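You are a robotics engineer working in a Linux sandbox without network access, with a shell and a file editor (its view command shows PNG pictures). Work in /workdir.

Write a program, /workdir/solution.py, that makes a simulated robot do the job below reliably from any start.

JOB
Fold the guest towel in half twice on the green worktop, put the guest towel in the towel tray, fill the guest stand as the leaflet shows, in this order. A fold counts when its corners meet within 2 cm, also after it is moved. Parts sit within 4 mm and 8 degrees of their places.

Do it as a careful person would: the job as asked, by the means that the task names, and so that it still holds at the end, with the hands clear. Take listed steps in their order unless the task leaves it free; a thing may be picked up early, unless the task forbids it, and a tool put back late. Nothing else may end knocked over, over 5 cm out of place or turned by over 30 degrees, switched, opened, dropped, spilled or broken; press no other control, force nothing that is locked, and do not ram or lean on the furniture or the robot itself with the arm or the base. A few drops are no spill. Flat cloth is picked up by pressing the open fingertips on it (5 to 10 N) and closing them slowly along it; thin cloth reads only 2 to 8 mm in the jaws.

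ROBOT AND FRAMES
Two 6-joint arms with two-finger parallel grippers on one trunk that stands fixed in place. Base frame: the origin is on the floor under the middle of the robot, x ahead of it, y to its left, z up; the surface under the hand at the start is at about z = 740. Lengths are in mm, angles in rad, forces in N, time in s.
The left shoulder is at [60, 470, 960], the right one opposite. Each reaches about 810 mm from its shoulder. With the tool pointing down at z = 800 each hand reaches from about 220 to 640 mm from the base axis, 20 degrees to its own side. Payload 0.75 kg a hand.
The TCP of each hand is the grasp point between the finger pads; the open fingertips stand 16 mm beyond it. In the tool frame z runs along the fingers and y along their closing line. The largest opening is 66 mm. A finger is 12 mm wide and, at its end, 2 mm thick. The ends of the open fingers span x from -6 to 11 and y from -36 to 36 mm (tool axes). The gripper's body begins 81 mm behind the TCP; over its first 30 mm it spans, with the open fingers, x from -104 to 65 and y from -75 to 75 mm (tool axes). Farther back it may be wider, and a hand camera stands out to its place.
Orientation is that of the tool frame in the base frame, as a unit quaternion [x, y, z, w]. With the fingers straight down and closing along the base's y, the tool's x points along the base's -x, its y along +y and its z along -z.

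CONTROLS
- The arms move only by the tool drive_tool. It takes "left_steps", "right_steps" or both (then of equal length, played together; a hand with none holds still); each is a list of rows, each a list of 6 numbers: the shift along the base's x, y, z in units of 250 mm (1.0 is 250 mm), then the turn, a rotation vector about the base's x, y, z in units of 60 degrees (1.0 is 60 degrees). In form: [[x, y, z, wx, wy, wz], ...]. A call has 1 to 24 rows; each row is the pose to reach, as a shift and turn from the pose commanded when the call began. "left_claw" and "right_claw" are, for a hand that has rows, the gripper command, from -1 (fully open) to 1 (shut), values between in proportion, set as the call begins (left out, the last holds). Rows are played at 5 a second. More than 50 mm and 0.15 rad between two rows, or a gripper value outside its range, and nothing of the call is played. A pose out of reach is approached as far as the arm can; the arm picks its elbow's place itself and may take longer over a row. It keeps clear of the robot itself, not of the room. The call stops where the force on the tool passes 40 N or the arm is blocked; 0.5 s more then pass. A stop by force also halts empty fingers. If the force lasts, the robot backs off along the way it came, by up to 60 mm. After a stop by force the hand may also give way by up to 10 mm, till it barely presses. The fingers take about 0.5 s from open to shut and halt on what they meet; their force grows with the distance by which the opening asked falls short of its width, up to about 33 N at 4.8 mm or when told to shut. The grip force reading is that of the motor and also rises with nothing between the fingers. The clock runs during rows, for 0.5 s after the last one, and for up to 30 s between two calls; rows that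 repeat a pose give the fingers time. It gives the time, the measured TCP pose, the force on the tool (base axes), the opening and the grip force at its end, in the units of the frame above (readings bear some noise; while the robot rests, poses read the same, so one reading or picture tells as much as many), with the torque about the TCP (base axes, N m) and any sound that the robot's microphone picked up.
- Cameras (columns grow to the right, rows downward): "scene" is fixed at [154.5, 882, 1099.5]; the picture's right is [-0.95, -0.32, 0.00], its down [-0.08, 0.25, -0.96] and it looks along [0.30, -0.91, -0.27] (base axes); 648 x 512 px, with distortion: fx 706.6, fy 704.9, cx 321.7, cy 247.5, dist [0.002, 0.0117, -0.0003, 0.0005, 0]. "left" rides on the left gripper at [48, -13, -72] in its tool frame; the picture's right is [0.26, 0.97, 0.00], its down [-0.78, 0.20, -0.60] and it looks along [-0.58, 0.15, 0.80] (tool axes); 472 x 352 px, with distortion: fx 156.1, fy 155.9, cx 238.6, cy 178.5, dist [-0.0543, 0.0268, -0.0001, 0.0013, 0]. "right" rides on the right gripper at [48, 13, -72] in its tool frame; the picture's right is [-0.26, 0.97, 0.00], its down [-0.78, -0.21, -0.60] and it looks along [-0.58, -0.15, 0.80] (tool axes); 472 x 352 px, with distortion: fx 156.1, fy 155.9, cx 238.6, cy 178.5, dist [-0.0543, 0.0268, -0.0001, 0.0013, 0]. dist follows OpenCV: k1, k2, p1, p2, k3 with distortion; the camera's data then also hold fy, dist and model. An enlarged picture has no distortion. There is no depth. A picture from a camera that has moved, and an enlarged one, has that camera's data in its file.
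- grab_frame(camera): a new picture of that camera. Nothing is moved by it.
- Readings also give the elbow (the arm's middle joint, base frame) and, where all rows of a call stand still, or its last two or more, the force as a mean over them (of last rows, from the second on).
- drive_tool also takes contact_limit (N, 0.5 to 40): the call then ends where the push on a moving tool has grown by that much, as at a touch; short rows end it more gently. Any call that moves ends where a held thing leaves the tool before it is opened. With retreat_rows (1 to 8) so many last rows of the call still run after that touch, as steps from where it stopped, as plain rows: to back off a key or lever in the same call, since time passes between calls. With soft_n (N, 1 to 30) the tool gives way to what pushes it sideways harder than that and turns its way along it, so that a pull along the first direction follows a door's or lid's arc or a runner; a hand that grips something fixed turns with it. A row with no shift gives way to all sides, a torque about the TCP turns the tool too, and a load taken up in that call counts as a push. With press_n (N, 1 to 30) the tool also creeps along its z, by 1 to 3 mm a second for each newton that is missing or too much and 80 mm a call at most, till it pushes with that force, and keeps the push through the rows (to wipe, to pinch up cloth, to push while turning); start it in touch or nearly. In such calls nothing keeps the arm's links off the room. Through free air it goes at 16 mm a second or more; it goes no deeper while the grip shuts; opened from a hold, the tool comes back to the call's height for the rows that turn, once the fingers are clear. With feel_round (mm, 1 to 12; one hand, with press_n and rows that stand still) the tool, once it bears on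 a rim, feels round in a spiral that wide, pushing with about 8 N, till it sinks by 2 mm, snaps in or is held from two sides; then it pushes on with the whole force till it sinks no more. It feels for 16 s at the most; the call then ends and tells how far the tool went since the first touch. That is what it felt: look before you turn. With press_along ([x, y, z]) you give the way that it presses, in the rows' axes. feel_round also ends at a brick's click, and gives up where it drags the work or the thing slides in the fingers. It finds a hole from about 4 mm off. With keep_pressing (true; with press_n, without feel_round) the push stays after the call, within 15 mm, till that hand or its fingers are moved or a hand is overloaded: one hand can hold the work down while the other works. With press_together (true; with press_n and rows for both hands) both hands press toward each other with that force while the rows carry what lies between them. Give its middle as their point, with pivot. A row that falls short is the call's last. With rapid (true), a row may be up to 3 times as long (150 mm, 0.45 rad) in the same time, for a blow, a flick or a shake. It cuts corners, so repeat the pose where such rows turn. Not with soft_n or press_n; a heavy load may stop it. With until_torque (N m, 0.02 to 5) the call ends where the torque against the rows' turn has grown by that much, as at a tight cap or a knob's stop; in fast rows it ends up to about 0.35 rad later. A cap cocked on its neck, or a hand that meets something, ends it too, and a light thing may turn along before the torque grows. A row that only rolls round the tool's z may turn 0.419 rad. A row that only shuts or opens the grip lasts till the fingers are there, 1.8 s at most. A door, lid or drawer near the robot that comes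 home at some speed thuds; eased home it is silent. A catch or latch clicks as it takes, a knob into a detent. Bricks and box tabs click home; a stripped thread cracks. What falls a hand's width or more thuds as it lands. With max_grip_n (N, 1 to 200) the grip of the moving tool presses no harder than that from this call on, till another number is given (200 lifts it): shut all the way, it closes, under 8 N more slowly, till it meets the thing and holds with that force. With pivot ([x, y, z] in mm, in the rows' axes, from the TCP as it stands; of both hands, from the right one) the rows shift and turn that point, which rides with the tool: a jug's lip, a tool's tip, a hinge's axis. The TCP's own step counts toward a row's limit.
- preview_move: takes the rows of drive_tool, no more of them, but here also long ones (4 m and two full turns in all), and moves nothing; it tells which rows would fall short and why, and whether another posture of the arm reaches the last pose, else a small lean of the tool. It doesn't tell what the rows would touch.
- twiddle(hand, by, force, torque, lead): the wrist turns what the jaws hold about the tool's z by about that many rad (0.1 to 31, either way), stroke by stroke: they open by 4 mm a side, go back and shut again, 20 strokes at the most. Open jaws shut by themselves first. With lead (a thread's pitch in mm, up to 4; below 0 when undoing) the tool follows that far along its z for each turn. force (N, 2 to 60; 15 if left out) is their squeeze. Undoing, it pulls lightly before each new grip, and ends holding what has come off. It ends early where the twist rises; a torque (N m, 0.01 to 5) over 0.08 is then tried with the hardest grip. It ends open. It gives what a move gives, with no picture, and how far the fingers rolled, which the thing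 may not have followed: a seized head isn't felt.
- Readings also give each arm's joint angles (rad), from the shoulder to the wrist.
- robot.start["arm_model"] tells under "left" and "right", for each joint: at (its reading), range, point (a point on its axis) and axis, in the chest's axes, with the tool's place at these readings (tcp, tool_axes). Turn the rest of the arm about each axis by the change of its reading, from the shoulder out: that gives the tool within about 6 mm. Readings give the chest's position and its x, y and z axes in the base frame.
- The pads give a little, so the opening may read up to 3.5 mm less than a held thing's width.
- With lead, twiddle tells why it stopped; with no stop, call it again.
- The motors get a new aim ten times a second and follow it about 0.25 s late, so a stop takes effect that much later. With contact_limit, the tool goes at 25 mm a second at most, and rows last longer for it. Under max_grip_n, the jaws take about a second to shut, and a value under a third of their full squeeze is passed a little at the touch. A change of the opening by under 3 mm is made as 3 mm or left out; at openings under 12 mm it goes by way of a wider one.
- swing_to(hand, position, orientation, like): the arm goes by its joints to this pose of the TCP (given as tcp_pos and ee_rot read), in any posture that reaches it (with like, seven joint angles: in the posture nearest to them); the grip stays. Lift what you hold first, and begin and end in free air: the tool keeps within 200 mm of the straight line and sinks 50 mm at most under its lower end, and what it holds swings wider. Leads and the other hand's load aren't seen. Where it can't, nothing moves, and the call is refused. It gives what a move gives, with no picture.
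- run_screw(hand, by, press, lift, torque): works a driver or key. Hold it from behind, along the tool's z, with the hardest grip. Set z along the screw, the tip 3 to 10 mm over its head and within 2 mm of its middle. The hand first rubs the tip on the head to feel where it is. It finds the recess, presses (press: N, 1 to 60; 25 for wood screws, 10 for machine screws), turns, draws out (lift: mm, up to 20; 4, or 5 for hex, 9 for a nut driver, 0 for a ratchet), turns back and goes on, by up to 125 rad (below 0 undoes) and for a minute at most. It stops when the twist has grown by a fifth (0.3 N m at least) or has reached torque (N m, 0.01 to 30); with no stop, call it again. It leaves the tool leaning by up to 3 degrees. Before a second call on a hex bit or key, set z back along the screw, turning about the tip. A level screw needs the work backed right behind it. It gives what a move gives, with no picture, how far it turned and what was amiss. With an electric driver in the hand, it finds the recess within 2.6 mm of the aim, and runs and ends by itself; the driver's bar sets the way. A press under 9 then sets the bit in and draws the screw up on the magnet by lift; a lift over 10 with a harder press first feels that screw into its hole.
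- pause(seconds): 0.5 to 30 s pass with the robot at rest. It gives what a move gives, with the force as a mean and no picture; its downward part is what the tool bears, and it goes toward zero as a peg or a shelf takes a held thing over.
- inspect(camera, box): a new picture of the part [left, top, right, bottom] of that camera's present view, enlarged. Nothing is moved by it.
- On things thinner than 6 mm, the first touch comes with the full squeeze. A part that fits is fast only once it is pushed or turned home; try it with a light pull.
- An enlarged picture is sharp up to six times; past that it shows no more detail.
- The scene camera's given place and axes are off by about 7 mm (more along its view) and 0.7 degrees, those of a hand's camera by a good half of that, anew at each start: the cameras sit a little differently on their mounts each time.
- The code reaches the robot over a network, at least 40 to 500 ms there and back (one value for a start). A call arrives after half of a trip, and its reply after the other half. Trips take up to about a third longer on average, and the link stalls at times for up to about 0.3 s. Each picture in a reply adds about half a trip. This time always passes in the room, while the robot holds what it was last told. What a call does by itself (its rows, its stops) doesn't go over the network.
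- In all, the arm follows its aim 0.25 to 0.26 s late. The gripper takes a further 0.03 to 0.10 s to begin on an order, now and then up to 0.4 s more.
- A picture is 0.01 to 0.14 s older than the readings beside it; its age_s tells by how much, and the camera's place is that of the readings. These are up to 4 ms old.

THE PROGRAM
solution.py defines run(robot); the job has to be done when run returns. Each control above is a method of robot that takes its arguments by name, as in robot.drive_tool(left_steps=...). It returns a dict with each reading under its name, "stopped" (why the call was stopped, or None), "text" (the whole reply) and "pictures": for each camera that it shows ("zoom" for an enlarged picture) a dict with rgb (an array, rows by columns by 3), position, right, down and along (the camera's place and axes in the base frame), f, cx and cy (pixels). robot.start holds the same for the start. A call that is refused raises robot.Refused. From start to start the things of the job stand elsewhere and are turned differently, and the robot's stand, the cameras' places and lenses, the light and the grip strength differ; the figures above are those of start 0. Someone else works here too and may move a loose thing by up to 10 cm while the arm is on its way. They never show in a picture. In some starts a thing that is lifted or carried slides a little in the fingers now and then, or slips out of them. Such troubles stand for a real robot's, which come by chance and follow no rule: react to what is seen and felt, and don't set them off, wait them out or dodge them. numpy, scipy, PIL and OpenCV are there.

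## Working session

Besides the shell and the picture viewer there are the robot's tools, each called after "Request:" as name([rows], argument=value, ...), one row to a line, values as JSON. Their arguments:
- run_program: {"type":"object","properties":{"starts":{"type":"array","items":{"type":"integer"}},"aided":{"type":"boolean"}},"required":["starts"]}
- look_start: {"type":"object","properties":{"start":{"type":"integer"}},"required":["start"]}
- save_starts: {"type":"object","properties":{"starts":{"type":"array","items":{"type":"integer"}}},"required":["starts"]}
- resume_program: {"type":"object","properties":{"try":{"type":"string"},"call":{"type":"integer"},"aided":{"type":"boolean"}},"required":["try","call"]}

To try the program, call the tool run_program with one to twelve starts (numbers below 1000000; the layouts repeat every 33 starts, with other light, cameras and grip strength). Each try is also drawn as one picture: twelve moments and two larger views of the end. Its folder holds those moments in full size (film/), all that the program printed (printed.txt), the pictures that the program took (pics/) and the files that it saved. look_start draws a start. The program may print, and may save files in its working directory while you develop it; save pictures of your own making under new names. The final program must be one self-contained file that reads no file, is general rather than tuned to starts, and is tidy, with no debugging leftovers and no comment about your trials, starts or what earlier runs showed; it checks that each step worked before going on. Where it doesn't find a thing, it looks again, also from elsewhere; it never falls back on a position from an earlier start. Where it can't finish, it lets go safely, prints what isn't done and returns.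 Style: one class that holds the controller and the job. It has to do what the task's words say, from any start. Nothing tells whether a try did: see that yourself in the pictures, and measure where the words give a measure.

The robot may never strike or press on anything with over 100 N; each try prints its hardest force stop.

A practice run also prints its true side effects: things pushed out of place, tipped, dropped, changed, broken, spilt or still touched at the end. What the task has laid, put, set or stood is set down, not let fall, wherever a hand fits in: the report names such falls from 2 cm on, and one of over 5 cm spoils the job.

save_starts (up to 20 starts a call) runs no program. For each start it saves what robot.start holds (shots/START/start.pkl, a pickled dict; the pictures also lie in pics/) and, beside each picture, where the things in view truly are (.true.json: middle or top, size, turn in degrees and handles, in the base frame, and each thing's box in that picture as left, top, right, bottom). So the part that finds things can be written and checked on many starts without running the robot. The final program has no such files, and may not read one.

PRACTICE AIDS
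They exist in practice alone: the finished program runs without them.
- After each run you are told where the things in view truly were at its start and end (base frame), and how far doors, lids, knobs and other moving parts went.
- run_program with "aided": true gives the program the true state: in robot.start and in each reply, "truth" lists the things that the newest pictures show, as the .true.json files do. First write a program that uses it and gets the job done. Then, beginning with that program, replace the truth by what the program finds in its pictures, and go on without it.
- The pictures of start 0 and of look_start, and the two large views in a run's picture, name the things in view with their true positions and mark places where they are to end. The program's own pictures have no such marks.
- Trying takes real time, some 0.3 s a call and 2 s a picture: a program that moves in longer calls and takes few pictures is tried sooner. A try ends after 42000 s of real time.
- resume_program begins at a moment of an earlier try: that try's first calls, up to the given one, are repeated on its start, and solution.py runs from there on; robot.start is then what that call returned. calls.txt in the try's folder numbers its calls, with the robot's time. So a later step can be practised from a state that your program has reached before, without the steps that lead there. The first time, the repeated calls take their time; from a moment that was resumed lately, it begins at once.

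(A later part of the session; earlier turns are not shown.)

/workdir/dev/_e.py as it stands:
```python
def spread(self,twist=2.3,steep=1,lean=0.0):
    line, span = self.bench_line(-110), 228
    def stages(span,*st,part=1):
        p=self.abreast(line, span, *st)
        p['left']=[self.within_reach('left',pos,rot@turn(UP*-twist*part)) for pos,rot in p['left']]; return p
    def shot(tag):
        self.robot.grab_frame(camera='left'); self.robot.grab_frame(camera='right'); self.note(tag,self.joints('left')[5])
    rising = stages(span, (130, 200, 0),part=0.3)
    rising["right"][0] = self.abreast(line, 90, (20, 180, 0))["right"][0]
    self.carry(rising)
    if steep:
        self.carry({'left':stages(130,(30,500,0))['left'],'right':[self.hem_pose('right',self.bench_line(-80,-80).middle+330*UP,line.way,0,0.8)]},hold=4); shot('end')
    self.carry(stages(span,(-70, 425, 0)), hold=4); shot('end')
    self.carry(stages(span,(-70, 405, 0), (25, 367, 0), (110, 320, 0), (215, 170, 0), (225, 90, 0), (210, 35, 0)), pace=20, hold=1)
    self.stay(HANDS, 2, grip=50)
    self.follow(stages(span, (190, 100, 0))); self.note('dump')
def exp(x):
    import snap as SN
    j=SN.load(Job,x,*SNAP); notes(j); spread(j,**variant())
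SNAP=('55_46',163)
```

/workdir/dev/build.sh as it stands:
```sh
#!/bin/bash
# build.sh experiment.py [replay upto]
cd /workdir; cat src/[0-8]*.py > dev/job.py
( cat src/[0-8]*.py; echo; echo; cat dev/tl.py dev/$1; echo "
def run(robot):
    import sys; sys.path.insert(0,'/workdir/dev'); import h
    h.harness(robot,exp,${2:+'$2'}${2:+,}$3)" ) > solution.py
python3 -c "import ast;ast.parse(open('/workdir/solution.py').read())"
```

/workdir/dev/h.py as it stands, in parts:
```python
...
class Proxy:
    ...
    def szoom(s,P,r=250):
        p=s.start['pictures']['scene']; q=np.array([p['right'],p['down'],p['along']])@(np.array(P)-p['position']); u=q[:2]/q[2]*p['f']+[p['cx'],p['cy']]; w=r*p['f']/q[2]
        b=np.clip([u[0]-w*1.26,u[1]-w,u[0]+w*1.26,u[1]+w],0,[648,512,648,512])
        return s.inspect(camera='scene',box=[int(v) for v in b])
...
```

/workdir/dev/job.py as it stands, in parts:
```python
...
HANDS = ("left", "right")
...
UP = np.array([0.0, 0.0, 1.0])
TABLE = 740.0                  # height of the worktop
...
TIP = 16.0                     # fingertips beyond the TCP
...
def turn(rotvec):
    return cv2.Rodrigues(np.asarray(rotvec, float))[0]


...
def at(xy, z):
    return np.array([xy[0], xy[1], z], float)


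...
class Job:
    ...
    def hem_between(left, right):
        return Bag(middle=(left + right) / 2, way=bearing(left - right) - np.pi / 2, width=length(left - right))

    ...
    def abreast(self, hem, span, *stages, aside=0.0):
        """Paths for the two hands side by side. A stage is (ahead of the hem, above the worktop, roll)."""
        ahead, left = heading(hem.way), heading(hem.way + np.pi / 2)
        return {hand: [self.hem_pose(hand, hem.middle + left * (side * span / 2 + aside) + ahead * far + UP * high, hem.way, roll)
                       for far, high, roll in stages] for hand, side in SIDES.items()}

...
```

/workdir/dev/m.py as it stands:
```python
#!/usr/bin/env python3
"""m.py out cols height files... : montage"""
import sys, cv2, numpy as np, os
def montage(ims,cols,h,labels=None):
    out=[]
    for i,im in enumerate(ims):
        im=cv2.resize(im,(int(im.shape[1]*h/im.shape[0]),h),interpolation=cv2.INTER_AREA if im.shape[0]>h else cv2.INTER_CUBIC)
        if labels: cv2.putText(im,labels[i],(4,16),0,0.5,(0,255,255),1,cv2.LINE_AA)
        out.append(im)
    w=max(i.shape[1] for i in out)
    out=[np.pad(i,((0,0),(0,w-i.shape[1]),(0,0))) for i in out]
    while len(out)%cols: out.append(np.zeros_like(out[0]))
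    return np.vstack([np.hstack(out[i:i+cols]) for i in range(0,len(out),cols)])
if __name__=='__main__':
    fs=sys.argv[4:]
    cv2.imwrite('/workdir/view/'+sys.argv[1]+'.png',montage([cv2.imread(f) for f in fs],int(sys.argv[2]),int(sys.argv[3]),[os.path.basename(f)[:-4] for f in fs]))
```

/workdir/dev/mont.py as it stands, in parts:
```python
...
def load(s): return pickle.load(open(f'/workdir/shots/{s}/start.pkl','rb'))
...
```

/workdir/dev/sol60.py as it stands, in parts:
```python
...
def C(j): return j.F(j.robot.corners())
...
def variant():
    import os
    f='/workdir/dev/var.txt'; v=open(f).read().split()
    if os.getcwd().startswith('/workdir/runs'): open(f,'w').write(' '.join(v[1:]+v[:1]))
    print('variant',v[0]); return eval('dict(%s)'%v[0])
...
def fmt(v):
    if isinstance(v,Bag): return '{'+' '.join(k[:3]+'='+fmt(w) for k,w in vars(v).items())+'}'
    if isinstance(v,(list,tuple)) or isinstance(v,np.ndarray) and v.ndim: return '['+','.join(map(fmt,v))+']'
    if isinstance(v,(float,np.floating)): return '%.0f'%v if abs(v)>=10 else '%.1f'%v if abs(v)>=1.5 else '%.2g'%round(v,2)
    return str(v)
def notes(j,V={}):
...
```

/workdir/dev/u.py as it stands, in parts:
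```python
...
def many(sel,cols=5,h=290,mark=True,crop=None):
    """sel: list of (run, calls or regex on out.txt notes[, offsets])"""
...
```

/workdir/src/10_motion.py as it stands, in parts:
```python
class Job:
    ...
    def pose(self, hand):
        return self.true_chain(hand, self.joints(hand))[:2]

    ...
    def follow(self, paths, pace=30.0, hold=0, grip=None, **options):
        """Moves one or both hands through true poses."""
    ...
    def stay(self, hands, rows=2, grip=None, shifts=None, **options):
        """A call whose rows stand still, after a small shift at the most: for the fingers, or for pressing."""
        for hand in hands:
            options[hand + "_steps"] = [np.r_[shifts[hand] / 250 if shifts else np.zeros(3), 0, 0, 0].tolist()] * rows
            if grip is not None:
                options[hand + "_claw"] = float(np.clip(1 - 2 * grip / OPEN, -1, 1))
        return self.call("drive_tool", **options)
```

```bash
cd /workdir/dev; cat snap.py b.sh tl.py f2.py; cat ../src/10_motion.py
```

```text
"""snap.py sol run call...: the Job's state just after these calls"""
import sys,importlib.util,io,contextlib,pickle,h,os
def take(sol,run,calls):
    sp=importlib.util.spec_from_file_location('sol',sol); S=importlib.util.module_from_spec(sp); sp.loader.exec_module(S)
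    x=h.Proxy(None,run,max(calls)+9); call=S.Job.call; todo=sorted(calls)
    def f(j,c,**k):
        while todo and len(x.log)>=todo[0]:
            pickle.dump(({a:b for a,b in vars(j).items() if a!='robot' and not callable(b)},x.truths),open(f'/workdir/dev/snaps/{run}_{todo.pop(0)}.pkl','wb'))
        if not todo: raise h.EndOfLog
        return call(j,c,**k)
    S.Job.call=f
    with contextlib.redirect_stdout(io.StringIO()):
        try: S.exp(x)
        except h.EndOfLog: pass
    assert not todo,todo
def load(Job,x,run,call):
    j=Job(x); d,x.truths=pickle.load(open(f'/workdir/dev/snaps/{run}_{call}.pkl','rb'))
    for key in('arms','things'):
        for n,o in d[key].items():
            for a,b in vars(getattr(j,key)[n]).items(): vars(o).setdefault(a,b)
    vars(j).update(d); x.job=j; x.log=list(x.old[:call]); x.state=j.state
    if x.truths: j.F=h.frame(j)
    return j
def offline(run,call,sol='/workdir/solution.py'):
    sp=importlib.util.spec_from_file_location('sol',sol); S=importlib.util.module_from_spec(sp); sp.loader.exec_module(S)
    return load(S.Job,h.Proxy(None,run),run,call),S
if __name__=='__main__': take(sys.argv[1],sys.argv[2],list(map(int,sys.argv[3:])))
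#!/bin/bash
# b.sh exp.py run call 'variants'
( cat $1; echo "SNAP=('$2',$3)" ) > _e.py; ./build.sh _e.py $2 $3; [ -n "$4" ] && echo "$4" > var.txt
def truth(x,name):
    import h as H
    return x.truths.get(H.NAME.get(name,name),{})
def C(j): return j.F(j.robot.corners())
def intool(j,h,r=90):
    return {k:((c-j.pose(h)[0])@j.pose(h)[1]).round(0).tolist() for k,c in enumerate(C(j)) if length(c-j.pose(h)[0])<r}
def snap(j,tag,P=(380,-150,850),r=260,cams=()):
    x=j.robot; x.szoom(np.array(P),r)
    for c in cams: x.grab_frame(camera=c)
    print(x.tag(),tag,C(j).round(0).astype(int).tolist(),'L',j.pose('left')[0].round(0),j.width('left'),'R',j.pose('right')[0].round(0),j.width('right'))
def begin(x):
    import h as H
    j=Job(x); x.job=j; j.calibrate_fingers(); j.survey(); j.F=H.frame(j); return j
def variant():
    import os
    f='/workdir/dev/var.txt'; v=open(f).read().split()
    if os.getcwd().startswith('/workdir/runs'): open(f,'w').write(' '.join(v[1:]+v[:1]))
    print('variant',v[0]); return eval('dict(%s)'%v[0])
def watch(j):
    x=j.robot; rl=j.release; fh=j.fit_held
    def release(h,p):
        n=j.held[h].thing.name
        try: rl(h,p)
        finally: T=truth(x,n); print('   true',len(x.log),T.get('foot_top_z',[0])[0],T.get('tilt',0))
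    def fit(v,h):
        fh(v,h); print('   held',(h.debug[0]*[1,1,1,57,1]).round(1),h.debug[1],'%.2f %.2f'%h.debug[2:4],j.width(v.camera))
    j.release=release; j.fit_held=fit
def fmt(v):
    if isinstance(v,Bag): return '{'+' '.join(k[:3]+'='+fmt(w) for k,w in vars(v).items())+'}'
    if isinstance(v,(list,tuple)) or isinstance(v,np.ndarray) and v.ndim: return '['+','.join(map(fmt,v))+']'
    if isinstance(v,(float,np.floating)): return '%.0f'%v if abs(v)>=10 else '%.1f'%v if abs(v)>=1.5 else '%.2g'%round(v,2)
    return str(v)
def notes(j,V={}):
    x=j.robot; j.V=V
    def note(tag,*a,pic=True):
        if pic:
            x.szoom(j.bench.middle+UP*max(30,(max(j.pose(h)[0][2] for h in HANDS)-740)*0.6),270)
            if tag in('pinched','missed','took','end'): [x.grab_frame(camera=h) for h in HANDS if j.width(h)<30]
        B=lambda p:((np.array(p)-j.bench.middle)@turn(UP*j.bench.way)).round().astype(int)
        if tag in('hover','back'): a=[[None if c is None else B(c)[:2] for c in a[0]]]
        if tag=='tip': c=C(j); a=[a[0]-c[c[:,2].argmin()],max(j.pose(h)[0][2] for h in HANDS)-a[0][2]]
        s=' '.join(map(fmt,a))
        if 'truth' in x.start and tag not in('pressed','tip'):
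            s+=' '+(' '.join(h[0]+fmt(j.width(h))+str(intool(j,h,75)).replace('.0','').replace(' ','') for h in HANDS if j.width(h)<30) if tag in('pinched','missed','took') else 'C'+fmt(B(C(j))))
        print(len(x.log),'t%d'%j.state['clock'],tag,s)
    j.note=note
def offs(j,pack,tag):
    j.robot.szoom(pack.middle+10*UP,150)
    c=C(j); o=j.order=getattr(j,'order',None) or list(np.argsort(c[:,2])); d=(c[o]-c[o[0]])@turn(UP*(pack.way-np.pi/2))
    e=length(d[:,None,:2]-d[:,:2]).max()
    print(len(j.robot.log),'t%d'%j.state['clock'],'OFF',tag,'e%d'%e,fmt(d[1:,:2].round().astype(int)),'z',fmt((c[o,2]-740).round().astype(int)),fmt(pack.size))
def fold2(self,sheet,opening=50,proll=0.3,tilts=(0.45,0.2),scoop=((40,4),(28,2)),roll=-0.5,height=26,bite=29,aside=0):
    def left_edge():
        self.measure_fold(sheet, HALVED, (10, 22)); print('OFF folded once')
        way = sheet.way - np.pi / 2
        return Bag(middle=sheet.middle - heading(way) * sheet.size[1] / 2, way=way, width=sheet.size[0])
    edge = self.take_hem(left_edge, opening, proll, tilts, scoop=scoop)
    span, ahead = edge.width - 2 * INSET, heading(edge.way)
    for drawn in range(120, 200, 10):
        farthest = edge.middle + turn(UP * edge.way) @ (SHORT - 22 - drawn, span / 2, 0)
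        if length((farthest - self.arms["left"].shoulder)[:2]) < 670:
            break
    foot = Bag(middle=edge.middle + ahead * (SHORT + 10 - drawn), way=edge.way, width=edge.width)
    self.carry(self.abreast(edge, span, (10, 70, 0), (105 - drawn, 150, 0)), pace=15, hold=1)
    self.carry(self.abreast(foot, span, (-140, 120, -0.1), (-105, 95, -0.15)), pace=15)
    self.close_fold(foot, -1, roll=roll, height=height, bite=bite, aside=aside, seers=["right"])
    pack=Bag(middle=foot.middle - heading(foot.way) * SHORT / 4, way=foot.way + np.pi / 2)
    self.measure_fold(pack,QUARTERED,(99,99)); offs(self,pack,'twice'); return pack
def exp(x):
    import snap as SN
    j=SN.load(Job,x,'37_2',298); notes(j)
    fold2(j,Bag(middle=j.bench.middle,way=j.bench.way),**variant())


class Job:
    def __init__(self, robot):
        self.robot = robot
        self.state = robot.start
        self.arms = {hand: self.read_arm(hand) for hand in HANDS}
        self.things = {}
        for i, (name, form) in enumerate(THINGS.items()):
            form = {"trim": [], "blends": [], "load": [], "pockets": [], "turns": False, "glossy": False, **form}
            self.things[name] = Bag(name=name, slots=42 + 3 * i + np.arange(3), base=TABLE, known=False, seated=False, moves=0,
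                                    size=np.vstack(form["pieces"]).max(0) + 0.4, **form)
        self.held = {}
        # One estimate for the errors of the readings and the places (x, y, turn) of the things
        doubt = np.r_[ARM_DOUBT, ARM_DOUBT, SCENE_DOUBT, np.ones(3 * len(THINGS))]
        self.estimate, self.spread = np.zeros(len(doubt)), np.diag(doubt ** 2)
        self.green = {}
        self.ground = self.bench = None

    # ------------------------------------------------------------------ kinematics

    def read_arm(self, hand):
        model = self.robot.start["arm_model"][hand]
        chest = np.array(self.robot.start["chest position"])
        points = np.array(model["point"])[JOINTS] + chest
        return Bag(zero=np.array(model["at"])[JOINTS], points=points, shoulder=points[1],
                   axes=unit(np.array(model["axis"])[JOINTS]), limits=np.array(model["range"])[JOINTS],
                   tcp=np.array(model["tcp"]) + chest, tool=turn(rotvec(np.array(model["tool_axes"]).T)),
                   lag=np.zeros(6), mount=np.zeros(3), looked_from=None, unreached=[])

    def chain(self, hand, q):
        """Pose of the TCP at these joint angles, and its Jacobian."""
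        arm = self.arms[hand]
        rot, shift = np.eye(3), np.zeros(3)
        axes, points = np.empty((6, 3)), np.empty((6, 3))
        for i in range(6):
            axes[i], points[i] = rot @ arm.axes[i], rot @ arm.points[i] + shift
            rot = rot @ turn(arm.axes[i] * (q[i] - arm.zero[i]))
            shift = points[i] - rot @ arm.points[i]
        tcp = rot @ arm.tcp + shift
        return tcp, rot @ arm.tool, np.vstack([np.cross(axes, tcp - points).T, axes.T])

    def solve(self, hand, pos, rot, q, chain):
        q = np.array(q, float)
        for _ in range(25):
            p, r, jac = chain(hand, q)
            scale = np.array([1, 1, 1, 200, 200, 200.0])
            miss = np.r_[pos - p, rotvec(rot @ r.T)] * scale
            if length(miss) < 0.02:
                break
            jac = jac * scale[:, None]
            step = np.linalg.solve(jac.T @ jac + 25 * np.eye(6), jac.T @ miss)
            q += step * min(1.0, 0.3 / np.abs(step).max())
            q[2] = max(q[2], 0.5)
        return q

    def joints(self, hand):
        """The joint readings, sharpened with the finer reading of the TCP."""
        rot = Rotation.from_quat(self.state[hand + "_ee_rot"]).as_matrix()
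        q = np.array(self.state[hand + "_joint angles"])[JOINTS]
        p, r, jac = self.chain(hand, q)
        miss = np.array(self.state[hand + "_tcp_pos"]) - p
        return q + jac[:3].T @ np.linalg.solve(jac[:3] @ jac[:3].T + 400 * np.eye(3), miss)

    @staticmethod
    def error_model(rot, jac):
        """The shift and turn of the hand for each of the arm's errors."""
        hinges = jac[:, [1, 2, 4]]
        load = (hinges[2] - 100 * np.cross(hinges[3:].T, rot[:, 2])[:, 2]) / [400, 300, 100]
        return np.hstack([jac, hinges * load, np.kron(np.eye(2), rot), np.eye(6)[:, :3]])

    def true_chain(self, hand, q):
        pos, rot, jac = self.chain(hand, q)
        error = self.error_model(rot, jac) @ self.estimate[CAMERA_SLOTS[hand]]
        return pos + error[:3], turn(error[3:]) @ rot, jac

    def pose(self, hand):
        return self.true_chain(hand, self.joints(hand))[:2]

    def width(self, hand):
        return self.state[hand + "_gripper_width"]

    def stretch(self, hand, pos, rot):
        return length(pos - HAND_LENGTH * rot[..., 2] - self.arms[hand].shoulder)

    def reaches(self, hand, pos, rot, most=ARM_REACH):
        """Whether the arm gets to these poses, clear of its own shoulder and of the crossbeam."""
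        arm = pos - HAND_LENGTH * rot[..., 2] - self.arms[hand].shoulder
        points = pos[..., None, :] + hand_shape(OPEN)[FINGER_POINTS:] @ np.swapaxes(rot, -1, -2)
        able = (length(arm) <= most) & (length(arm[..., :2]) >= 160) & (pos[..., 0] > BEAM_FRONT + 25)
        for failed_pos, failed_rot in self.arms[hand].unreached:
            able &= (length(pos - failed_pos) > 25) | (np.abs(rot - failed_rot).max((-1, -2)) > 0.3)
        return able & ((points[..., 0] > BEAM_FRONT) | (points[..., 2] > BEAM_TOP)).all(-1)

    def wrist_bend(self, hand, pos, rot):
        """How far the tool points below the forearm's line. Near zero the wrist can't steer."""
        arm = pos - HAND_LENGTH * rot[..., 2] - self.arms[hand].shoulder
        slope = np.arcsin(unit(arm)[..., 2]) - np.arccos(np.minimum(length(arm) / ARM_LENGTH, 1))
        return slope - np.arctan2(rot[..., 2, 2], (rot[..., :2, 2] * unit(arm[..., :2])).sum(-1))

    def outward(self, hand, pos):
        return bearing(pos[:2] - self.arms[hand].shoulder[:2])

    # ------------------------------------------------------------------ motion

    def call(self, control, **arguments):
        try:
            reply = getattr(self.robot, control)(**arguments)
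        except self.robot.Refused as refusal:
            raise Trouble(f"{control} was refused: {refusal}") from refusal
        if "clock" in reply:
            self.state = reply
        return reply

    def plan_rows(self, paths, pace):
        """Poses along the waypoints, as many for each hand, at most `pace` mm apart."""
        here = {hand: self.pose(hand) for hand in paths}
        rows = {hand: [] for hand in paths}
        for stage in zip(*paths.values()):
            legs = {}
            for hand, (pos, rot) in zip(paths, stage):
                rot = here[hand][1] if rot is None else rot
                legs[hand] = (*here[hand], pos - here[hand][0], rotvec(rot @ here[hand][1].T))
                here[hand] = (pos, rot)
            count = max(max(length(leg[2]) / pace, length(leg[3]) / 0.11) for leg in legs.values())
            count = max(1, int(np.ceil(count - 0.05)))
            for hand, (pos, rot, shift, spin) in legs.items():
                rows[hand] += [(pos + shift * k / count, turn(spin * k / count) @ rot) for k in range(1, count + 1)]
        return rows

    def commands(self, hand, poses):
        """Rows for these poses, each joint led by the slack that its friction eats."""
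        arm = self.arms[hand]
        q = turned_at = self.joints(hand)
        lag = arm.lag.copy()
        base_pos, base_rot, _ = self.chain(hand, q + lag)
        rows, lags = [], []
        for pos, rot in poses:
            q = self.solve(hand, pos, rot, q, self.true_chain)
            play = JOINT_PLAY.copy()
            play[1] *= 0.3 + 0.7 * length((pos - 140 * rot[:, 2] - arm.shoulder)[:2]) / 480
            moved = np.abs(q - turned_at) > 0.0012
            lag = np.where(moved, np.sign(q - turned_at) * play, lag)
            turned_at = np.where(moved, q, turned_at)
            p, r, _ = self.chain(hand, q + lag)
            rows.append(np.r_[(p - base_pos) / 250, rotvec(r @ base_rot.T) / np.radians(60)])
            lags.append(lag)
        return np.array(rows), lags

    def follow(self, paths, pace=30.0, hold=0, grip=None, **options):
        """Moves one or both hands through true poses."""
        paths = self.plan_rows(paths, pace)
        poses, shorts = {hand: rows + rows[-1:] * hold for hand, rows in paths.items()}, 0
        while True:
            planned = {hand: self.commands(hand, rows[:20]) for hand, rows in poses.items()}
            steps = np.stack([np.vstack([np.zeros(6), rows]) for rows, _ in planned.values()])
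            gaps = np.diff(steps, axis=1)
            parts = np.ceil(np.maximum(length(gaps[..., :3]) * 250 / 48, length(gaps[..., 3:]) * np.radians(60) / 0.14)
                            .max(0) + 1e-6).astype(int)
            used = max(1, int((np.cumsum(parts) <= 24).sum()))
            arguments = dict(options)
            for hand, rows in zip(planned, steps):
                rows = [rows[i] + (rows[i + 1] - rows[i]) * (k + 1) / parts[i] for i in range(used) for k in range(parts[i])]
                arguments[hand + "_steps"] = np.round(rows[:24], 5).tolist()
                if grip and hand in grip:
                    arguments[hand + "_claw"] = float(np.clip(1 - 2 * grip[hand] / OPEN, -1, 1))
            reply = self.call("drive_tool", **arguments)
            short = re.search(r"out of reach.*?row (\d+).*?short by ([\d.]+) mm.*", reply["text"])
            if short:
                used, shorts = min(used, int((np.cumsum(parts) < int(short[1])).sum()) + 1), shorts + 1
            for hand in planned:
                self.arms[hand].lag = np.zeros(6) if reply["stopped"] or short else planned[hand][1][used - 1]
            poses = {hand: rows[used:] for hand, rows in poses.items()}
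            if reply["stopped"]:
                raise Trouble(reply["stopped"])
            if short and (float(short[2]) > (30 if poses[hand] else 15) or shorts > 10):
                if len(paths) == 1:
                    self.arms[hand].unreached.append(paths[hand][-1])
                raise Trouble("a pose is out of reach")
            if not poses[hand]:
                return

    def move(self, hand, *waypoints, rot=None, grip=None, **options):
        self.follow({hand: [(np.array(p, float), rot) for p in waypoints]},
                    grip=None if grip is None else {hand: grip}, **options)

    def route(self, hand, pos, rot, height):
        """Waypoints up to a height, across and down to a pose, round the shoulder and within the wrist's roll."""
        start, start_rot = self.pose(hand)
        ends = [(at(start, max(start[2], height)), start_rot), (at(pos, max(pos[2], height)), rot)]
        middle = (ends[0][0] + ends[1][0]) / 2
        middle[0] = max(middle[0], min(320, middle[0] + 0.3 * length(start - pos)))
        yaws, tilts = [], []
        for p, r in ends:
            yaws.append(wrap(bearing(r[:, 1] + np.cross(UP, -r[:, 0])) - np.pi / 2 - self.outward(hand, p)))
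            tilts.append(np.arccos(-r[2, 2]))
        if abs(yaws[0] - yaws[1]) > 1.2:
            half_way = tool_axes(self.outward(hand, middle) + np.mean(yaws), np.mean(tilts))
        else:
            half_way = turn(rotvec(rot @ start_rot.T) / 2) @ start_rot
        stages = [(ends[0], height - start[2] > 3), ((middle, half_way), length(start - pos) > 60 or abs(yaws[0] - yaws[1]) > 1.2),
                  (ends[1], height - pos[2] > 3), ((pos, rot), True)]
        return [self.within_reach(hand, *stage) for stage, needed in stages if needed]

    def within_reach(self, hand, pos, rot):
        """The pose, leaned outward about the TCP as far as the arm needs. High up it keeps more in reserve."""
        axis, most = np.cross(heading(self.outward(hand, pos)), UP), ARM_REACH + np.interp(pos[2], (1100, 1300), (8, -15))
        for lean in np.arange(0, 1.3, 0.03):
            if self.stretch(hand, pos, turn(axis * lean) @ rot) <= most:
                break
        return pos, turn(axis * lean) @ rot

    def travel(self, goals, height=TABLE + 130, hold=2, **options):
        height = max([height] + [TABLE + 105 + held.thing.pinch[0] for held in self.held.values()])
        routes = {hand: self.route(hand, *goal, height) for hand, goal in goals.items()}
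        count = max(map(len, routes.values()))
        self.follow({hand: way + way[-1:] * (count - len(way)) for hand, way in routes.items()},
                    **{"pace": 45, "hold": hold, **options})

    def rest(self, *hands):
        """Takes the hands out of the way, each to its own side."""
        goals = {hand: (np.array([290, 430 * SIDES[hand], 1000.0]), tool_axes(0, 0.1)) for hand in hands}
        for hand in hands:
            if self.joints(hand)[4] < 0 or self.joints(hand)[2] < 0.25:
                self.unwind(hand)
        goals = {hand: goal for hand, goal in goals.items() if length(goal[0] - self.pose(hand)[0]) > 25}
        if goals:
            self.travel(goals, grip={hand: OPEN for hand in goals if hand not in self.held})

    def unwind(self, hand):
        """Swings an arm that is stretched out, or whose wrist has flipped over, back into its usual posture."""
        if self.pose(hand)[0][2] < TABLE + 150:
            self.call("drive_tool", **{hand + "_steps": [[0, 0, 0.1 * row, 0, 0, 0] for row in range(1, 6)]})
        self.call("swing_to", hand=hand, position=[300, 400 * SIDES[hand], 1080], orientation=[0, 1, 0, 0],
                  like=[0.2, -0.4, 0, 2.0, 0, 1.4, 0.2])
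        self.arms[hand].lag = np.zeros(6)

    def nudged(self, hand, pos, rot, beyond):
        """A pose close to a nearby one that spares the big joints small moves, in which they would stick and jump.

        The wrist makes up for them, so that the point `beyond` mm under the TCP still gets to its place.
        """
        q = self.joints(hand)
        here, here_rot, jac = self.true_chain(hand, q)
        spin, lever, scale = rotvec(rot @ here_rot.T), -beyond * UP, np.array([1, 1, 0.3, 35, 35, 35])
        miss = np.r_[pos - here + np.cross(spin, lever), spin] * scale
        jac = np.vstack([jac[:3] + np.cross(jac[3:].T, lever).T, jac[3:]]) * scale[:, None]
        step = np.linalg.lstsq(jac, miss, 1e-3)[0]
        going_on = step[1] * self.arms[hand].lag[1] > 0
        free = np.abs(step) >= [0.006, 0.0015 if going_on else 0.005, 0.012, 0, 0, 0]
        step[:] = 0
        step[free] = np.linalg.lstsq(jac[:, free], miss, 1e-3)[0]
        return self.true_chain(hand, q + step)[:2]

    def settle(self, goals, within=1.0, tries=3, beyond=TIP, **options):
        """Corrects until the point `beyond` mm under each TCP rests where these poses would have it."""
        for _ in range(tries):
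            off = {}
            for hand, (pos, rot) in goals.items():
                here, here_rot = self.pose(hand)
                spin = rotvec(rot @ here_rot.T)
                if length((pos - here - np.cross(spin, beyond * UP)) * [1, 1, 0.4]) > within or length(spin) > 0.05:
                    off[hand] = [self.nudged(hand, pos, rot, beyond) if length(spin) < 0.1 else (pos, rot)]
            if not off:
                return
            self.follow(off, **{"pace": 5, "hold": 1, **options})

    def stay(self, hands, rows=2, grip=None, shifts=None, **options):
        """A call whose rows stand still, after a small shift at the most: for the fingers, or for pressing."""
        for hand in hands:
            options[hand + "_steps"] = [np.r_[shifts[hand] / 250 if shifts else np.zeros(3), 0, 0, 0].tolist()] * rows
            if grip is not None:
                options[hand + "_claw"] = float(np.clip(1 - 2 * grip / OPEN, -1, 1))
        return self.call("drive_tool", **options)
```

```bash
cd /workdir/dev; grep -E "t[0-9]+ end " ../runs/060_start{48,78,58,64}/out.txt | cut -c1-150; (time python3 snap.py sol60.py 60_63 241 492) 2>&1 | tail -4 & (python3 snap.py sol60.py 60_48 215 486) 2>&1 | tail -3; wait; sed -n 1,200p h.py | grep -n "def \|class "
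```

```text
../runs/060_start48/out.txt:182 t278 end  C[[-76,152,3],[-87,-126,3],[-65,-135,18],[-54,141,20]]
../runs/060_start48/out.txt:218 t324 end  C[[-69,5,36],[-72,-4,3],[-70,-15,9],[-74,1,36]]
../runs/060_start48/out.txt:452 t666 end  C[[-51,135,29],[-59,-130,23],[-80,-125,3],[-68,151,3]]
../runs/060_start48/out.txt:489 t712 end  C[[-73,5,37],[-70,-7,11],[-69,-4,3],[-65,17,25]]
../runs/060_start78/out.txt:220 t313 end  C[[-62,163,3],[-75,-115,3],[-54,-125,18],[-42,152,19]]
../runs/060_start78/out.txt:256 t352 end  C[[-57,43,32],[-65,32,3],[-69,23,11],[-66,39,37]]
../runs/060_start78/out.txt:394 t547 end  C[[-81,-118,3],[-60,160,3],[-51,144,41],[-61,-126,19]]
../runs/060_start78/out.txt:431 t587 end  C[[-73,36,3],[-71,56,28],[-74,42,44],[-74,33,9]]
../runs/060_start78/out.txt:728 t1012 end  C[[-67,-139,18],[-70,142,15],[-88,149,3],[-86,-129,3]]
../runs/060_start78/out.txt:765 t1056 end  C[[-69,0,10],[-73,21,35],[-69,28,27],[-70,5,3]]
../runs/060_start58/out.txt:181 t251 end  C[[-78,154,3],[-87,-125,4],[-65,-132,21],[-59,144,19]]
../runs/060_start58/out.txt:216 t291 end  C[[-66,17,25],[-68,-1,3],[-70,-8,9],[-73,10,34]]
../runs/060_start58/out.txt:479 t662 end  C[[-56,-134,23],[-43,145,17],[-63,154,3],[-76,-124,3]]
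../runs/060_start58/out.txt:516 t705 end  C[[-59,-2,9],[-62,11,33],[-48,15,31],[-59,10,2]]
../runs/060_start64/out.txt:216 t355 end  C[[-75,151,3],[-86,-126,3],[-62,-140,22],[-55,141,19]]
../runs/060_start64/out.txt:253 t408 end  C[[-54,1,29],[-56,-19,3],[-58,-24,10],[-60,-5,37]]

real	0m39.540s
user	0m38.616s
sys	0m0.303s
4:def strip(r):
7:def unstrip(r):
10:class EndOfLog(BaseException): pass
11:def rundir(n):
14:class Proxy:
15:    def __init__(s,robot,replay=None,upto=None):
22:    def note(s,r):
24:    def __getattr__(s,name):
25:        def f(**k):
39:    def save(s): pickle.dump((strip(s.start),s.log),open('log.pkl','wb'))
40:    def tag(s): return '[%d t%.0f r%.0f]'%(len(s.log),s.state['clock'],time.time()-s.t0)
41:    def corners(s): return np.array(s.truths['guest towel']['own_corners'])
42:    def tw(s,tag=''):
45:    def szoom(s,P,r=250):
49:def harness(robot,fn,replay=None,upto=None):
58:def frame(j):
```

```bash
cd /workdir/dev; cat > r1.py <<'E'
REL={
 'A':[((-9,3,1),18,1),((-22,14,1),44,0),((-28,50,1),44,0)],
 'B':[((0,-4,0.4),0,1),((-7,-5,0.4),20,1),((-16,-6,0.2),38,1),((-26,-6,0.2),58,1),((-26,50,0.2),58,0)],
 'C':[((0,0,0.5),0,1),((0,0,0.5),64,2),((0,50,0.5),64,0)],
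 'D':[((0,0,1),60,2),((-10,50,1),60,0)],
 'E':[((0,0,1),26,1),((-8,25,1),26,0),((-10,50,1),26,0)],
 'F':[((0,-7,1),0,1),((-9,-4,1),18,1),((-22,7,1),44,0),((-28,50,1),44,0)],
}
def exp(x):
    import snap as SN
    j=SN.load(Job,x,*SNAP); notes(j); V=variant()
    tips=[j.pose(h)[0]+TIP*j.pose(h)[1][:,2] for h in HANDS]
    foot=j.hem_between(*[at(t,TABLE) for t in tips]); height=np.mean([t[2] for t in tips])-TABLE
    x.grab_frame(camera='scene'); c0=C(j); o=np.argsort(c0[:,2])
    sense=-1 if foot.width<220 else 1; roll=0.5*sense
    for (far,high,r),w,hold in REL[V['r']]:
        j.follow(j.abreast(foot,foot.width,(sense*far,height+high,roll*r)),grip=dict.fromkeys(HANDS,w),hold=hold,pace=20)
        if V.get('pic'): x.szoom(tips[1],70)
    j.stay(HANDS,3); x.szoom(tips[1],120)
    R=turn(UP*foot.way); c=C(j)
    f=lambda X:fmt(((X[o]-X[o[0]])@R)[1:].round().astype(int))
    print('OFF',V,'h%.0f'%height,f(c0),'->',f(c),'moved',fmt(((c-c0)[o]@R)[:,:2].round().astype(int)))
E
./b.sh r1.py 60_63 492 "r='A',pic=1 r='B',pic=1 r='C',pic=1 r='D',pic=1 r='E',pic=1 r='F',pic=1"
```

```text
(no output)
```

Request:
resume_program(try="060_start63", call=492, aided=true)

```text
start 63: the program ran to its end; ended at 723 s after 9 calls; force stops 0; side effects: none; picture: runs/061_start63/film.png
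truly, at the start (base frame, mm): guest towel middle [491.0, -161.0, 765.0], its own corners [[405.0, -172.0, 743.0], [499.0, -225.0, 743.0], [629.0, -200.0, 743.0], [415.0, -169.0, 800.0]], 23% lying open; green worktop top [591.0, -87.0, 740.0], turned -83.0 degrees; towel tray top [558.0, -392.0, 744.0], turned -101.0 degrees; cotton pot middle [327.0, 422.0, 761.0], turned 61.0 degrees; guest tumbler middle [273.0, 120.0, 776.0], turned 103.0 degrees; wrapped guest soap middle [469.0, 446.0, 754.0], turned 82.0 degrees; blue miniature middle [264.0, 344.0, 777.0], turned 14.0 degrees; yellow miniature middle [312.0, 55.0, 777.0], turned 124.0 degrees; red miniature middle [548.0, -23.0, 777.0], turned 139.0 degrees; purple miniature middle [324.0, 188.0, 777.0], turned -102.0 degrees; pot lid middle [441.0, 59.0, 747.0], turned -53.0 degrees; tumbler cover middle [324.0, 266.0, 747.0], turned 107.0 degrees; guest stand middle [490.0, 249.0, 751.0], turned -83.0 degrees; leaflet middle [699.0, 232.0, 873.0], turned -78.0 degrees
truly, at the end (base frame, mm): guest towel middle [434.0, -25.0, 752.0], its own corners [[393.0, -128.0, 760.0], [373.0, -114.0, 743.0], [374.0, -125.0, 747.0], [380.0, -138.0, 745.0]], 28% lying open; green worktop top [591.0, -87.0, 740.0], turned -83.0 degrees; cotton pot middle [327.0, 422.0, 761.0], turned 61.0 degrees; guest tumbler middle [324.0, 512.0, 776.0], turned 124.0 degrees; wrapped guest soap middle [469.0, 446.0, 754.0], turned 82.0 degrees; blue miniature middle [264.0, 344.0, 777.0], turned 14.0 degrees; yellow miniature middle [360.0, 351.0, 777.0], turned 126.0 degrees; red miniature middle [535.0, 499.0, 777.0], turned -127.0 degrees; purple miniature middle [324.0, 188.0, 777.0], turned -102.0 degrees; pot lid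 middle [420.0, 529.0, 747.0], turned 94.0 degrees; tumbler cover middle [324.0, 266.0, 747.0], turned 107.0 degrees; guest stand middle [490.0, 249.0, 751.0], turned -83.0 degrees; towel tray middle [558.0, -392.0, 752.0], turned -101.0 degrees; leaflet middle [699.0, 232.0, 873.0], turned -78.0 degrees
```

Request:
resume_program(try="060_start63", call=492, aided=true)

```text
start 63: the program ran to its end; ended at 726 s after 13 calls; force stops 0; side effects: guest towel is still touched; picture: runs/062_start63/film.png
truly, at the start (base frame, mm): guest towel middle [491.0, -161.0, 765.0], its own corners [[405.0, -172.0, 743.0], [499.0, -225.0, 743.0], [629.0, -200.0, 743.0], [415.0, -169.0, 800.0]], 23% lying open; green worktop top [591.0, -87.0, 740.0], turned -83.0 degrees; towel tray top [558.0, -392.0, 744.0], turned -101.0 degrees; cotton pot middle [327.0, 422.0, 761.0], turned 61.0 degrees; guest tumbler middle [273.0, 120.0, 776.0], turned 103.0 degrees; wrapped guest soap middle [469.0, 446.0, 754.0], turned 82.0 degrees; blue miniature middle [264.0, 344.0, 777.0], turned 14.0 degrees; yellow miniature middle [312.0, 55.0, 777.0], turned 124.0 degrees; red miniature middle [548.0, -23.0, 777.0], turned 139.0 degrees; purple miniature middle [324.0, 188.0, 777.0], turned -102.0 degrees; pot lid middle [441.0, 59.0, 747.0], turned -53.0 degrees; tumbler cover middle [324.0, 266.0, 747.0], turned 107.0 degrees; guest stand middle [490.0, 249.0, 751.0], turned -83.0 degrees; leaflet middle [699.0, 232.0, 873.0], turned -78.0 degrees
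truly, at the end (base frame, mm): guest towel middle [437.0, -27.0, 753.0], its own corners [[393.0, -126.0, 764.0], [373.0, -112.0, 743.0], [373.0, -124.0, 747.0], [378.0, -137.0, 744.0]], 28% lying open; green worktop top [591.0, -87.0, 740.0], turned -83.0 degrees; towel tray top [558.0, -392.0, 744.0], turned -101.0 degrees; cotton pot middle [327.0, 422.0, 761.0], turned 61.0 degrees; guest tumbler middle [324.0, 512.0, 776.0], turned 124.0 degrees; wrapped guest soap middle [469.0, 446.0, 754.0], turned 82.0 degrees; yellow miniature middle [360.0, 351.0, 777.0], turned 126.0 degrees; red miniature middle [535.0, 499.0, 777.0], turned -127.0 degrees; purple miniature middle [324.0, 188.0, 777.0], turned -102.0 degrees; pot lid middle [420.0, 529.0, 747.0], turned 94.0 degrees; tumbler cover middle [324.0, 266.0, 747.0], turned 107.0 degrees; guest stand middle [490.0, 249.0, 751.0], turned -83.0 degrees; leaflet middle [699.0, 232.0, 873.0], turned -78.0 degrees; towel tray middle [558.0, -392.0, 752.0], turned -101.0 degrees
```

Request:
resume_program(try="060_start63", call=492, aided=true)

```text
start 63: the program ran to its end; ended at 723 s after 9 calls; force stops 0; side effects: none; picture: runs/063_start63/film.png
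truly, at the start (base frame, mm): guest towel middle [491.0, -161.0, 765.0], its own corners [[405.0, -172.0, 743.0], [499.0, -225.0, 743.0], [629.0, -200.0, 743.0], [415.0, -169.0, 800.0]], 23% lying open; green worktop top [591.0, -87.0, 740.0], turned -83.0 degrees; towel tray top [558.0, -392.0, 744.0], turned -101.0 degrees; cotton pot middle [327.0, 422.0, 761.0], turned 61.0 degrees; guest tumbler middle [273.0, 120.0, 776.0], turned 103.0 degrees; wrapped guest soap middle [469.0, 446.0, 754.0], turned 82.0 degrees; blue miniature middle [264.0, 344.0, 777.0], turned 14.0 degrees; yellow miniature middle [312.0, 55.0, 777.0], turned 124.0 degrees; red miniature middle [548.0, -23.0, 777.0], turned 139.0 degrees; purple miniature middle [324.0, 188.0, 777.0], turned -102.0 degrees; pot lid middle [441.0, 59.0, 747.0], turned -53.0 degrees; tumbler cover middle [324.0, 266.0, 747.0], turned 107.0 degrees; guest stand middle [490.0, 249.0, 751.0], turned -83.0 degrees; leaflet middle [699.0, 232.0, 873.0], turned -78.0 degrees
truly, at the end (base frame, mm): guest towel middle [432.0, -18.0, 752.0], its own corners [[403.0, -124.0, 758.0], [380.0, -112.0, 743.0], [382.0, -122.0, 746.0], [389.0, -136.0, 745.0]], 28% lying open; green worktop top [591.0, -87.0, 740.0], turned -83.0 degrees; towel tray top [558.0, -392.0, 744.0], turned -101.0 degrees; cotton pot middle [327.0, 422.0, 761.0], turned 61.0 degrees; guest tumbler middle [324.0, 512.0, 776.0], turned 124.0 degrees; wrapped guest soap middle [469.0, 446.0, 754.0], turned 82.0 degrees; yellow miniature middle [360.0, 351.0, 777.0], turned 126.0 degrees; red miniature middle [535.0, 499.0, 777.0], turned -127.0 degrees; purple miniature middle [324.0, 188.0, 777.0], turned -102.0 degrees; pot lid middle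 [420.0, 529.0, 747.0], turned 94.0 degrees; tumbler cover middle [324.0, 266.0, 747.0], turned 107.0 degrees; guest stand middle [490.0, 249.0, 751.0], turned -83.0 degrees; leaflet middle [699.0, 232.0, 873.0], turned -78.0 degrees; towel tray middle [558.0, -392.0, 752.0], turned -101.0 degrees
```

Request:
resume_program(try="060_start63", call=492, aided=true)

```text
start 63: the program ran to its end; ended at 723 s after 7 calls; force stops 0; side effects: none; picture: runs/064_start63/film.png
truly, at the start (base frame, mm): guest towel middle [491.0, -161.0, 765.0], its own corners [[405.0, -172.0, 743.0], [499.0, -225.0, 743.0], [629.0, -200.0, 743.0], [415.0, -169.0, 800.0]], 23% lying open; green worktop top [591.0, -87.0, 740.0], turned -83.0 degrees; towel tray top [558.0, -392.0, 744.0], turned -101.0 degrees; cotton pot middle [327.0, 422.0, 761.0], turned 61.0 degrees; guest tumbler middle [273.0, 120.0, 776.0], turned 103.0 degrees; wrapped guest soap middle [469.0, 446.0, 754.0], turned 82.0 degrees; blue miniature middle [264.0, 344.0, 777.0], turned 14.0 degrees; yellow miniature middle [312.0, 55.0, 777.0], turned 124.0 degrees; red miniature middle [548.0, -23.0, 777.0], turned 139.0 degrees; purple miniature middle [324.0, 188.0, 777.0], turned -102.0 degrees; pot lid middle [441.0, 59.0, 747.0], turned -53.0 degrees; tumbler cover middle [324.0, 266.0, 747.0], turned 107.0 degrees; guest stand middle [490.0, 249.0, 751.0], turned -83.0 degrees; leaflet middle [699.0, 232.0, 873.0], turned -78.0 degrees
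truly, at the end (base frame, mm): guest towel middle [432.0, -21.0, 752.0], its own corners [[397.0, -126.0, 759.0], [377.0, -113.0, 743.0], [378.0, -124.0, 747.0], [385.0, -137.0, 745.0]], 28% lying open; green worktop top [591.0, -87.0, 740.0], turned -83.0 degrees; towel tray top [558.0, -392.0, 744.0], turned -101.0 degrees; cotton pot middle [327.0, 422.0, 761.0], turned 61.0 degrees; guest tumbler middle [324.0, 512.0, 776.0], turned 124.0 degrees; wrapped guest soap middle [469.0, 446.0, 754.0], turned 82.0 degrees; blue miniature middle [264.0, 344.0, 777.0], turned 14.0 degrees; yellow miniature middle [360.0, 351.0, 777.0], turned 126.0 degrees; red miniature middle [535.0, 499.0, 777.0], turned -127.0 degrees; purple miniature middle [324.0, 188.0, 777.0], turned -102.0 degrees; pot lid middle [420.0, 529.0, 747.0], turned 94.0 degrees; tumbler cover middle [324.0, 266.0, 747.0], turned 107.0 degrees; guest stand middle [490.0, 249.0, 751.0], turned -83.0 degrees; leaflet middle [699.0, 232.0, 873.0], turned -78.0 degrees; towel tray middle [558.0, -392.0, 752.0], turned -101.0 degrees
```

Request:
resume_program(try="060_start63", call=492, aided=true)

```text
start 63: the program ran to its end; ended at 723 s after 9 calls; force stops 0; side effects: none; picture: runs/065_start63/film.png
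truly, at the start (base frame, mm): guest towel middle [491.0, -161.0, 765.0], its own corners [[405.0, -172.0, 743.0], [499.0, -225.0, 743.0], [629.0, -200.0, 743.0], [415.0, -169.0, 800.0]], 23% lying open; green worktop top [591.0, -87.0, 740.0], turned -83.0 degrees; towel tray top [558.0, -392.0, 744.0], turned -101.0 degrees; cotton pot middle [327.0, 422.0, 761.0], turned 61.0 degrees; guest tumbler middle [273.0, 120.0, 776.0], turned 103.0 degrees; wrapped guest soap middle [469.0, 446.0, 754.0], turned 82.0 degrees; blue miniature middle [264.0, 344.0, 777.0], turned 14.0 degrees; yellow miniature middle [312.0, 55.0, 777.0], turned 124.0 degrees; red miniature middle [548.0, -23.0, 777.0], turned 139.0 degrees; purple miniature middle [324.0, 188.0, 777.0], turned -102.0 degrees; pot lid middle [441.0, 59.0, 747.0], turned -53.0 degrees; tumbler cover middle [324.0, 266.0, 747.0], turned 107.0 degrees; guest stand middle [490.0, 249.0, 751.0], turned -83.0 degrees; leaflet middle [699.0, 232.0, 873.0], turned -78.0 degrees
truly, at the end (base frame, mm): guest towel middle [434.0, -26.0, 752.0], its own corners [[388.0, -127.0, 759.0], [372.0, -114.0, 743.0], [373.0, -125.0, 747.0], [379.0, -139.0, 746.0]], 28% lying open; green worktop top [591.0, -87.0, 740.0], turned -83.0 degrees; towel tray top [558.0, -392.0, 744.0], turned -101.0 degrees; cotton pot middle [327.0, 422.0, 761.0], turned 61.0 degrees; guest tumbler middle [324.0, 512.0, 776.0], turned 124.0 degrees; wrapped guest soap middle [469.0, 446.0, 754.0], turned 82.0 degrees; blue miniature middle [264.0, 344.0, 777.0], turned 14.0 degrees; yellow miniature middle [360.0, 351.0, 777.0], turned 126.0 degrees; red miniature middle [535.0, 499.0, 777.0], turned -127.0 degrees; purple miniature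 middle [324.0, 188.0, 777.0], turned -102.0 degrees; pot lid middle [420.0, 529.0, 747.0], turned 94.0 degrees; tumbler cover middle [324.0, 266.0, 747.0], turned 107.0 degrees; guest stand middle [490.0, 249.0, 751.0], turned -83.0 degrees; leaflet middle [699.0, 232.0, 873.0], turned -78.0 degrees; towel tray middle [558.0, -392.0, 752.0], turned -101.0 degrees
```

```bash
cd /workdir/dev; grep -h OFF ../runs/06[1-9]*/out.txt; cat u.py | head -50; grep -h inspect ../runs/061*/calls.txt | tail -4 | cut -c1-60
```

```text
OFF {'r': 'A', 'pic': 1} h27 [[10,-4,5],[-11,3,30],[-5,-6,32]] -> [[10,-4,4],[21,12,17],[25,-4,2]] moved [[0,1],[0,1],[32,10],[30,3]]
OFF {'r': 'B', 'pic': 1} h27 [[10,-4,5],[-11,3,30],[-5,-6,32]] -> [[11,-5,4],[21,12,21],[25,-6,1]] moved [[-1,2],[-1,0],[31,11],[28,1]]
OFF {'r': 'C', 'pic': 1} h27 [[10,-4,5],[-11,3,30],[-5,-6,32]] -> [[10,-2,3],[21,16,15],[26,-2,2]] moved [[2,8],[1,9],[33,21],[32,12]]
OFF {'r': 'D', 'pic': 1} h27 [[10,-4,5],[-11,3,30],[-5,-6,32]] -> [[10,-4,4],[20,13,16],[25,-3,2]] moved [[1,5],[1,5],[32,15],[31,8]]
OFF {'r': 'E', 'pic': 1} h27 [[10,-4,5],[-11,3,30],[-5,-6,32]] -> [[10,-4,4],[19,9,16],[26,-4,3]] moved [[0,0],[0,0],[29,6],[30,1]]
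import pickle, numpy as np, cv2, glob, json, sys
from scipy.spatial.transform import Rotation as Rot
from m import montage
np.set_printoptions(suppress=True,precision=2,linewidth=200)
def rundir(n):
    a,_,b=str(n).partition('_')
    return glob.glob(f'/workdir/runs/{int(a):03d}_start{b or chr(42)}')[0]
from h import unstrip, rundir
np.set_printoptions(precision=2)
def loadlog(n):
    st,log=pickle.load(open(rundir(n)+'/log.pkl','rb')); return unstrip(st),[(l[0],l[1],unstrip(l[2]),l[3],l[4]) for l in log]
def pics(n):
    st,log=loadlog(n); out=[]
    for i,l in enumerate(log):
        for c,p in l[2].get('pictures',{}).items():
            out.append(dict(i=i+1,cam=l[1].get('camera',c),p=p,state=l[4],truth=l[2].get('truth')))
    return out
def truth0(s):
    T={}
    for c in ['scene','left','right']:
        for t in json.load(open(f'/workdir/shots/{s%33}/pics/000_{c}.true.json'))['things']:
            T.setdefault(t['name'],{}).update(t)
    return T
def proj(p,P,R=None,c=None):
    if R is None: R=np.array([p['right'],p['down'],p['along']]); c=p['position']
    q=(np.atleast_2d(P)-c)@R.T; z=np.maximum(q[:,2],1); x=q[:,0]/z; y=q[:,1]/z
    if 'dist' in p:
        k1,k2,p1,p2,k3=p['dist']; r=np.minimum(x*x+y*y,6); f=1+k1*r+k2*r*r+k3*r**3
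        x,y=x*f+2*p1*x*y+p2*(r+2*x*x),y*f+p1*(r+2*y*y)+2*p2*x*y
    return np.c_[p['f']*x+p['cx'],p.get('fy',p['f'])*y+p['cy']]
def circ(c,r,z,n=40):
    a=np.linspace(0,2*np.pi,n); return np.c_[c[0]+r*np.cos(a),c[1]+r*np.sin(a),np.full(n,z)]
def rect(c,sz,yaw,z,n=8):
    a=np.radians(yaw); M=np.array([[np.cos(a),np.sin(a)],[-np.sin(a),np.cos(a)]])
    k=np.array([[1,1],[1,-1],[-1,-1],[-1,1],[1,1]])*np.array(sz[:2])/2
    k=np.vstack([np.linspace(k[i],k[i+1],n) for i in range(4)])
    return np.c_[k@M+np.array(c[:2]),np.full(len(k),z)]
def wires(T):
    W=[]
    for n,t in T.items():
        if n in('guest towel','leaflet'): continue
        if n=='green worktop': W.append(rect(t['top'],t['size'],t['yaw'],740,40)); continue
        if n=='towel tray':
            W.append(rect(t.get('top',t.get('centre')),[210,270],t['yaw'],765)); continue
        if n in('guest stand','wrapped guest soap'): W.append(rect(t['centre'],t['size'],t['yaw'],t['foot_top_z'][1]))
        else: W.append(circ(t['centre'],t['size'][0]/2,t['foot_top_z'][1]))
    return W
def draw(im,p,W,col=(255,0,255),R=None,c=None,s=1):
    for w in W: cv2.polylines(im,[np.round(np.clip((proj(p,w,R,c)+.5)*s-.5,-3000,3000)*8).astype(np.int32)],False,col,1,cv2.LINE_AA,3)
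    return im
495 718.2 s inspect
497 719.4 s inspect
499 721.0 s inspect
501 722.5 s inspect
```

```bash
cd /workdir/dev; python3 -c "
from u import *
many([('60_63',[481,482,494,495]),('65_63',[495,497,499,501]),('60_63',[230,231,243,244])],4,330)"; grep -E "pinched" ../runs/060_start{63,48,78,58,56,64}/out.txt | grep -E 'l[0-9.]+\{\} ' | cut -c8-200
```

```text
/060_start63/out.txt:231 t346 pinched  l3.8{} r4.0{0:[18,3,8],3:[14,0,-3]}
/060_start63/out.txt:482 t703 pinched  l6.7{} r6.5{0:[12,-1,6],3:[18,-5,-0]}
/060_start48/out.txt:205 t312 pinched  l7.1{} r4.6{0:[12,-0,1],3:[15,-4,-5]}
/060_start48/out.txt:476 t701 pinched  l8.5{} r3.9{0:[14,-4,-5],3:[14,1,15]}
/060_start78/out.txt:243 t341 pinched  l10{} r4.2{0:[10,1,8],3:[14,0,-2]}
/060_start78/out.txt:418 t576 pinched  l5.8{} r5.8{1:[19,0,12],2:[14,-1,-12]}
/060_start78/out.txt:752 t1045 pinched  l7.4{} r4.2{1:[19,0,0],2:[19,3,14]}
/060_start58/out.txt:203 t280 pinched  l9.6{} r3.7{0:[18,0,16],3:[20,-2,-1]}
/060_start58/out.txt:503 t695 pinched  l9.0{} r6.5{1:[19,-1,1],2:[6,0,8]}
/060_start56/out.txt:456 t658 pinched  l7.2{} r5.6{0:[20,-3,1],3:[15,2,6]}
/060_start64/out.txt:240 t393 pinched  l9.6{} r4.0{0:[19,1,11],3:[19,-1,-2]}
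```

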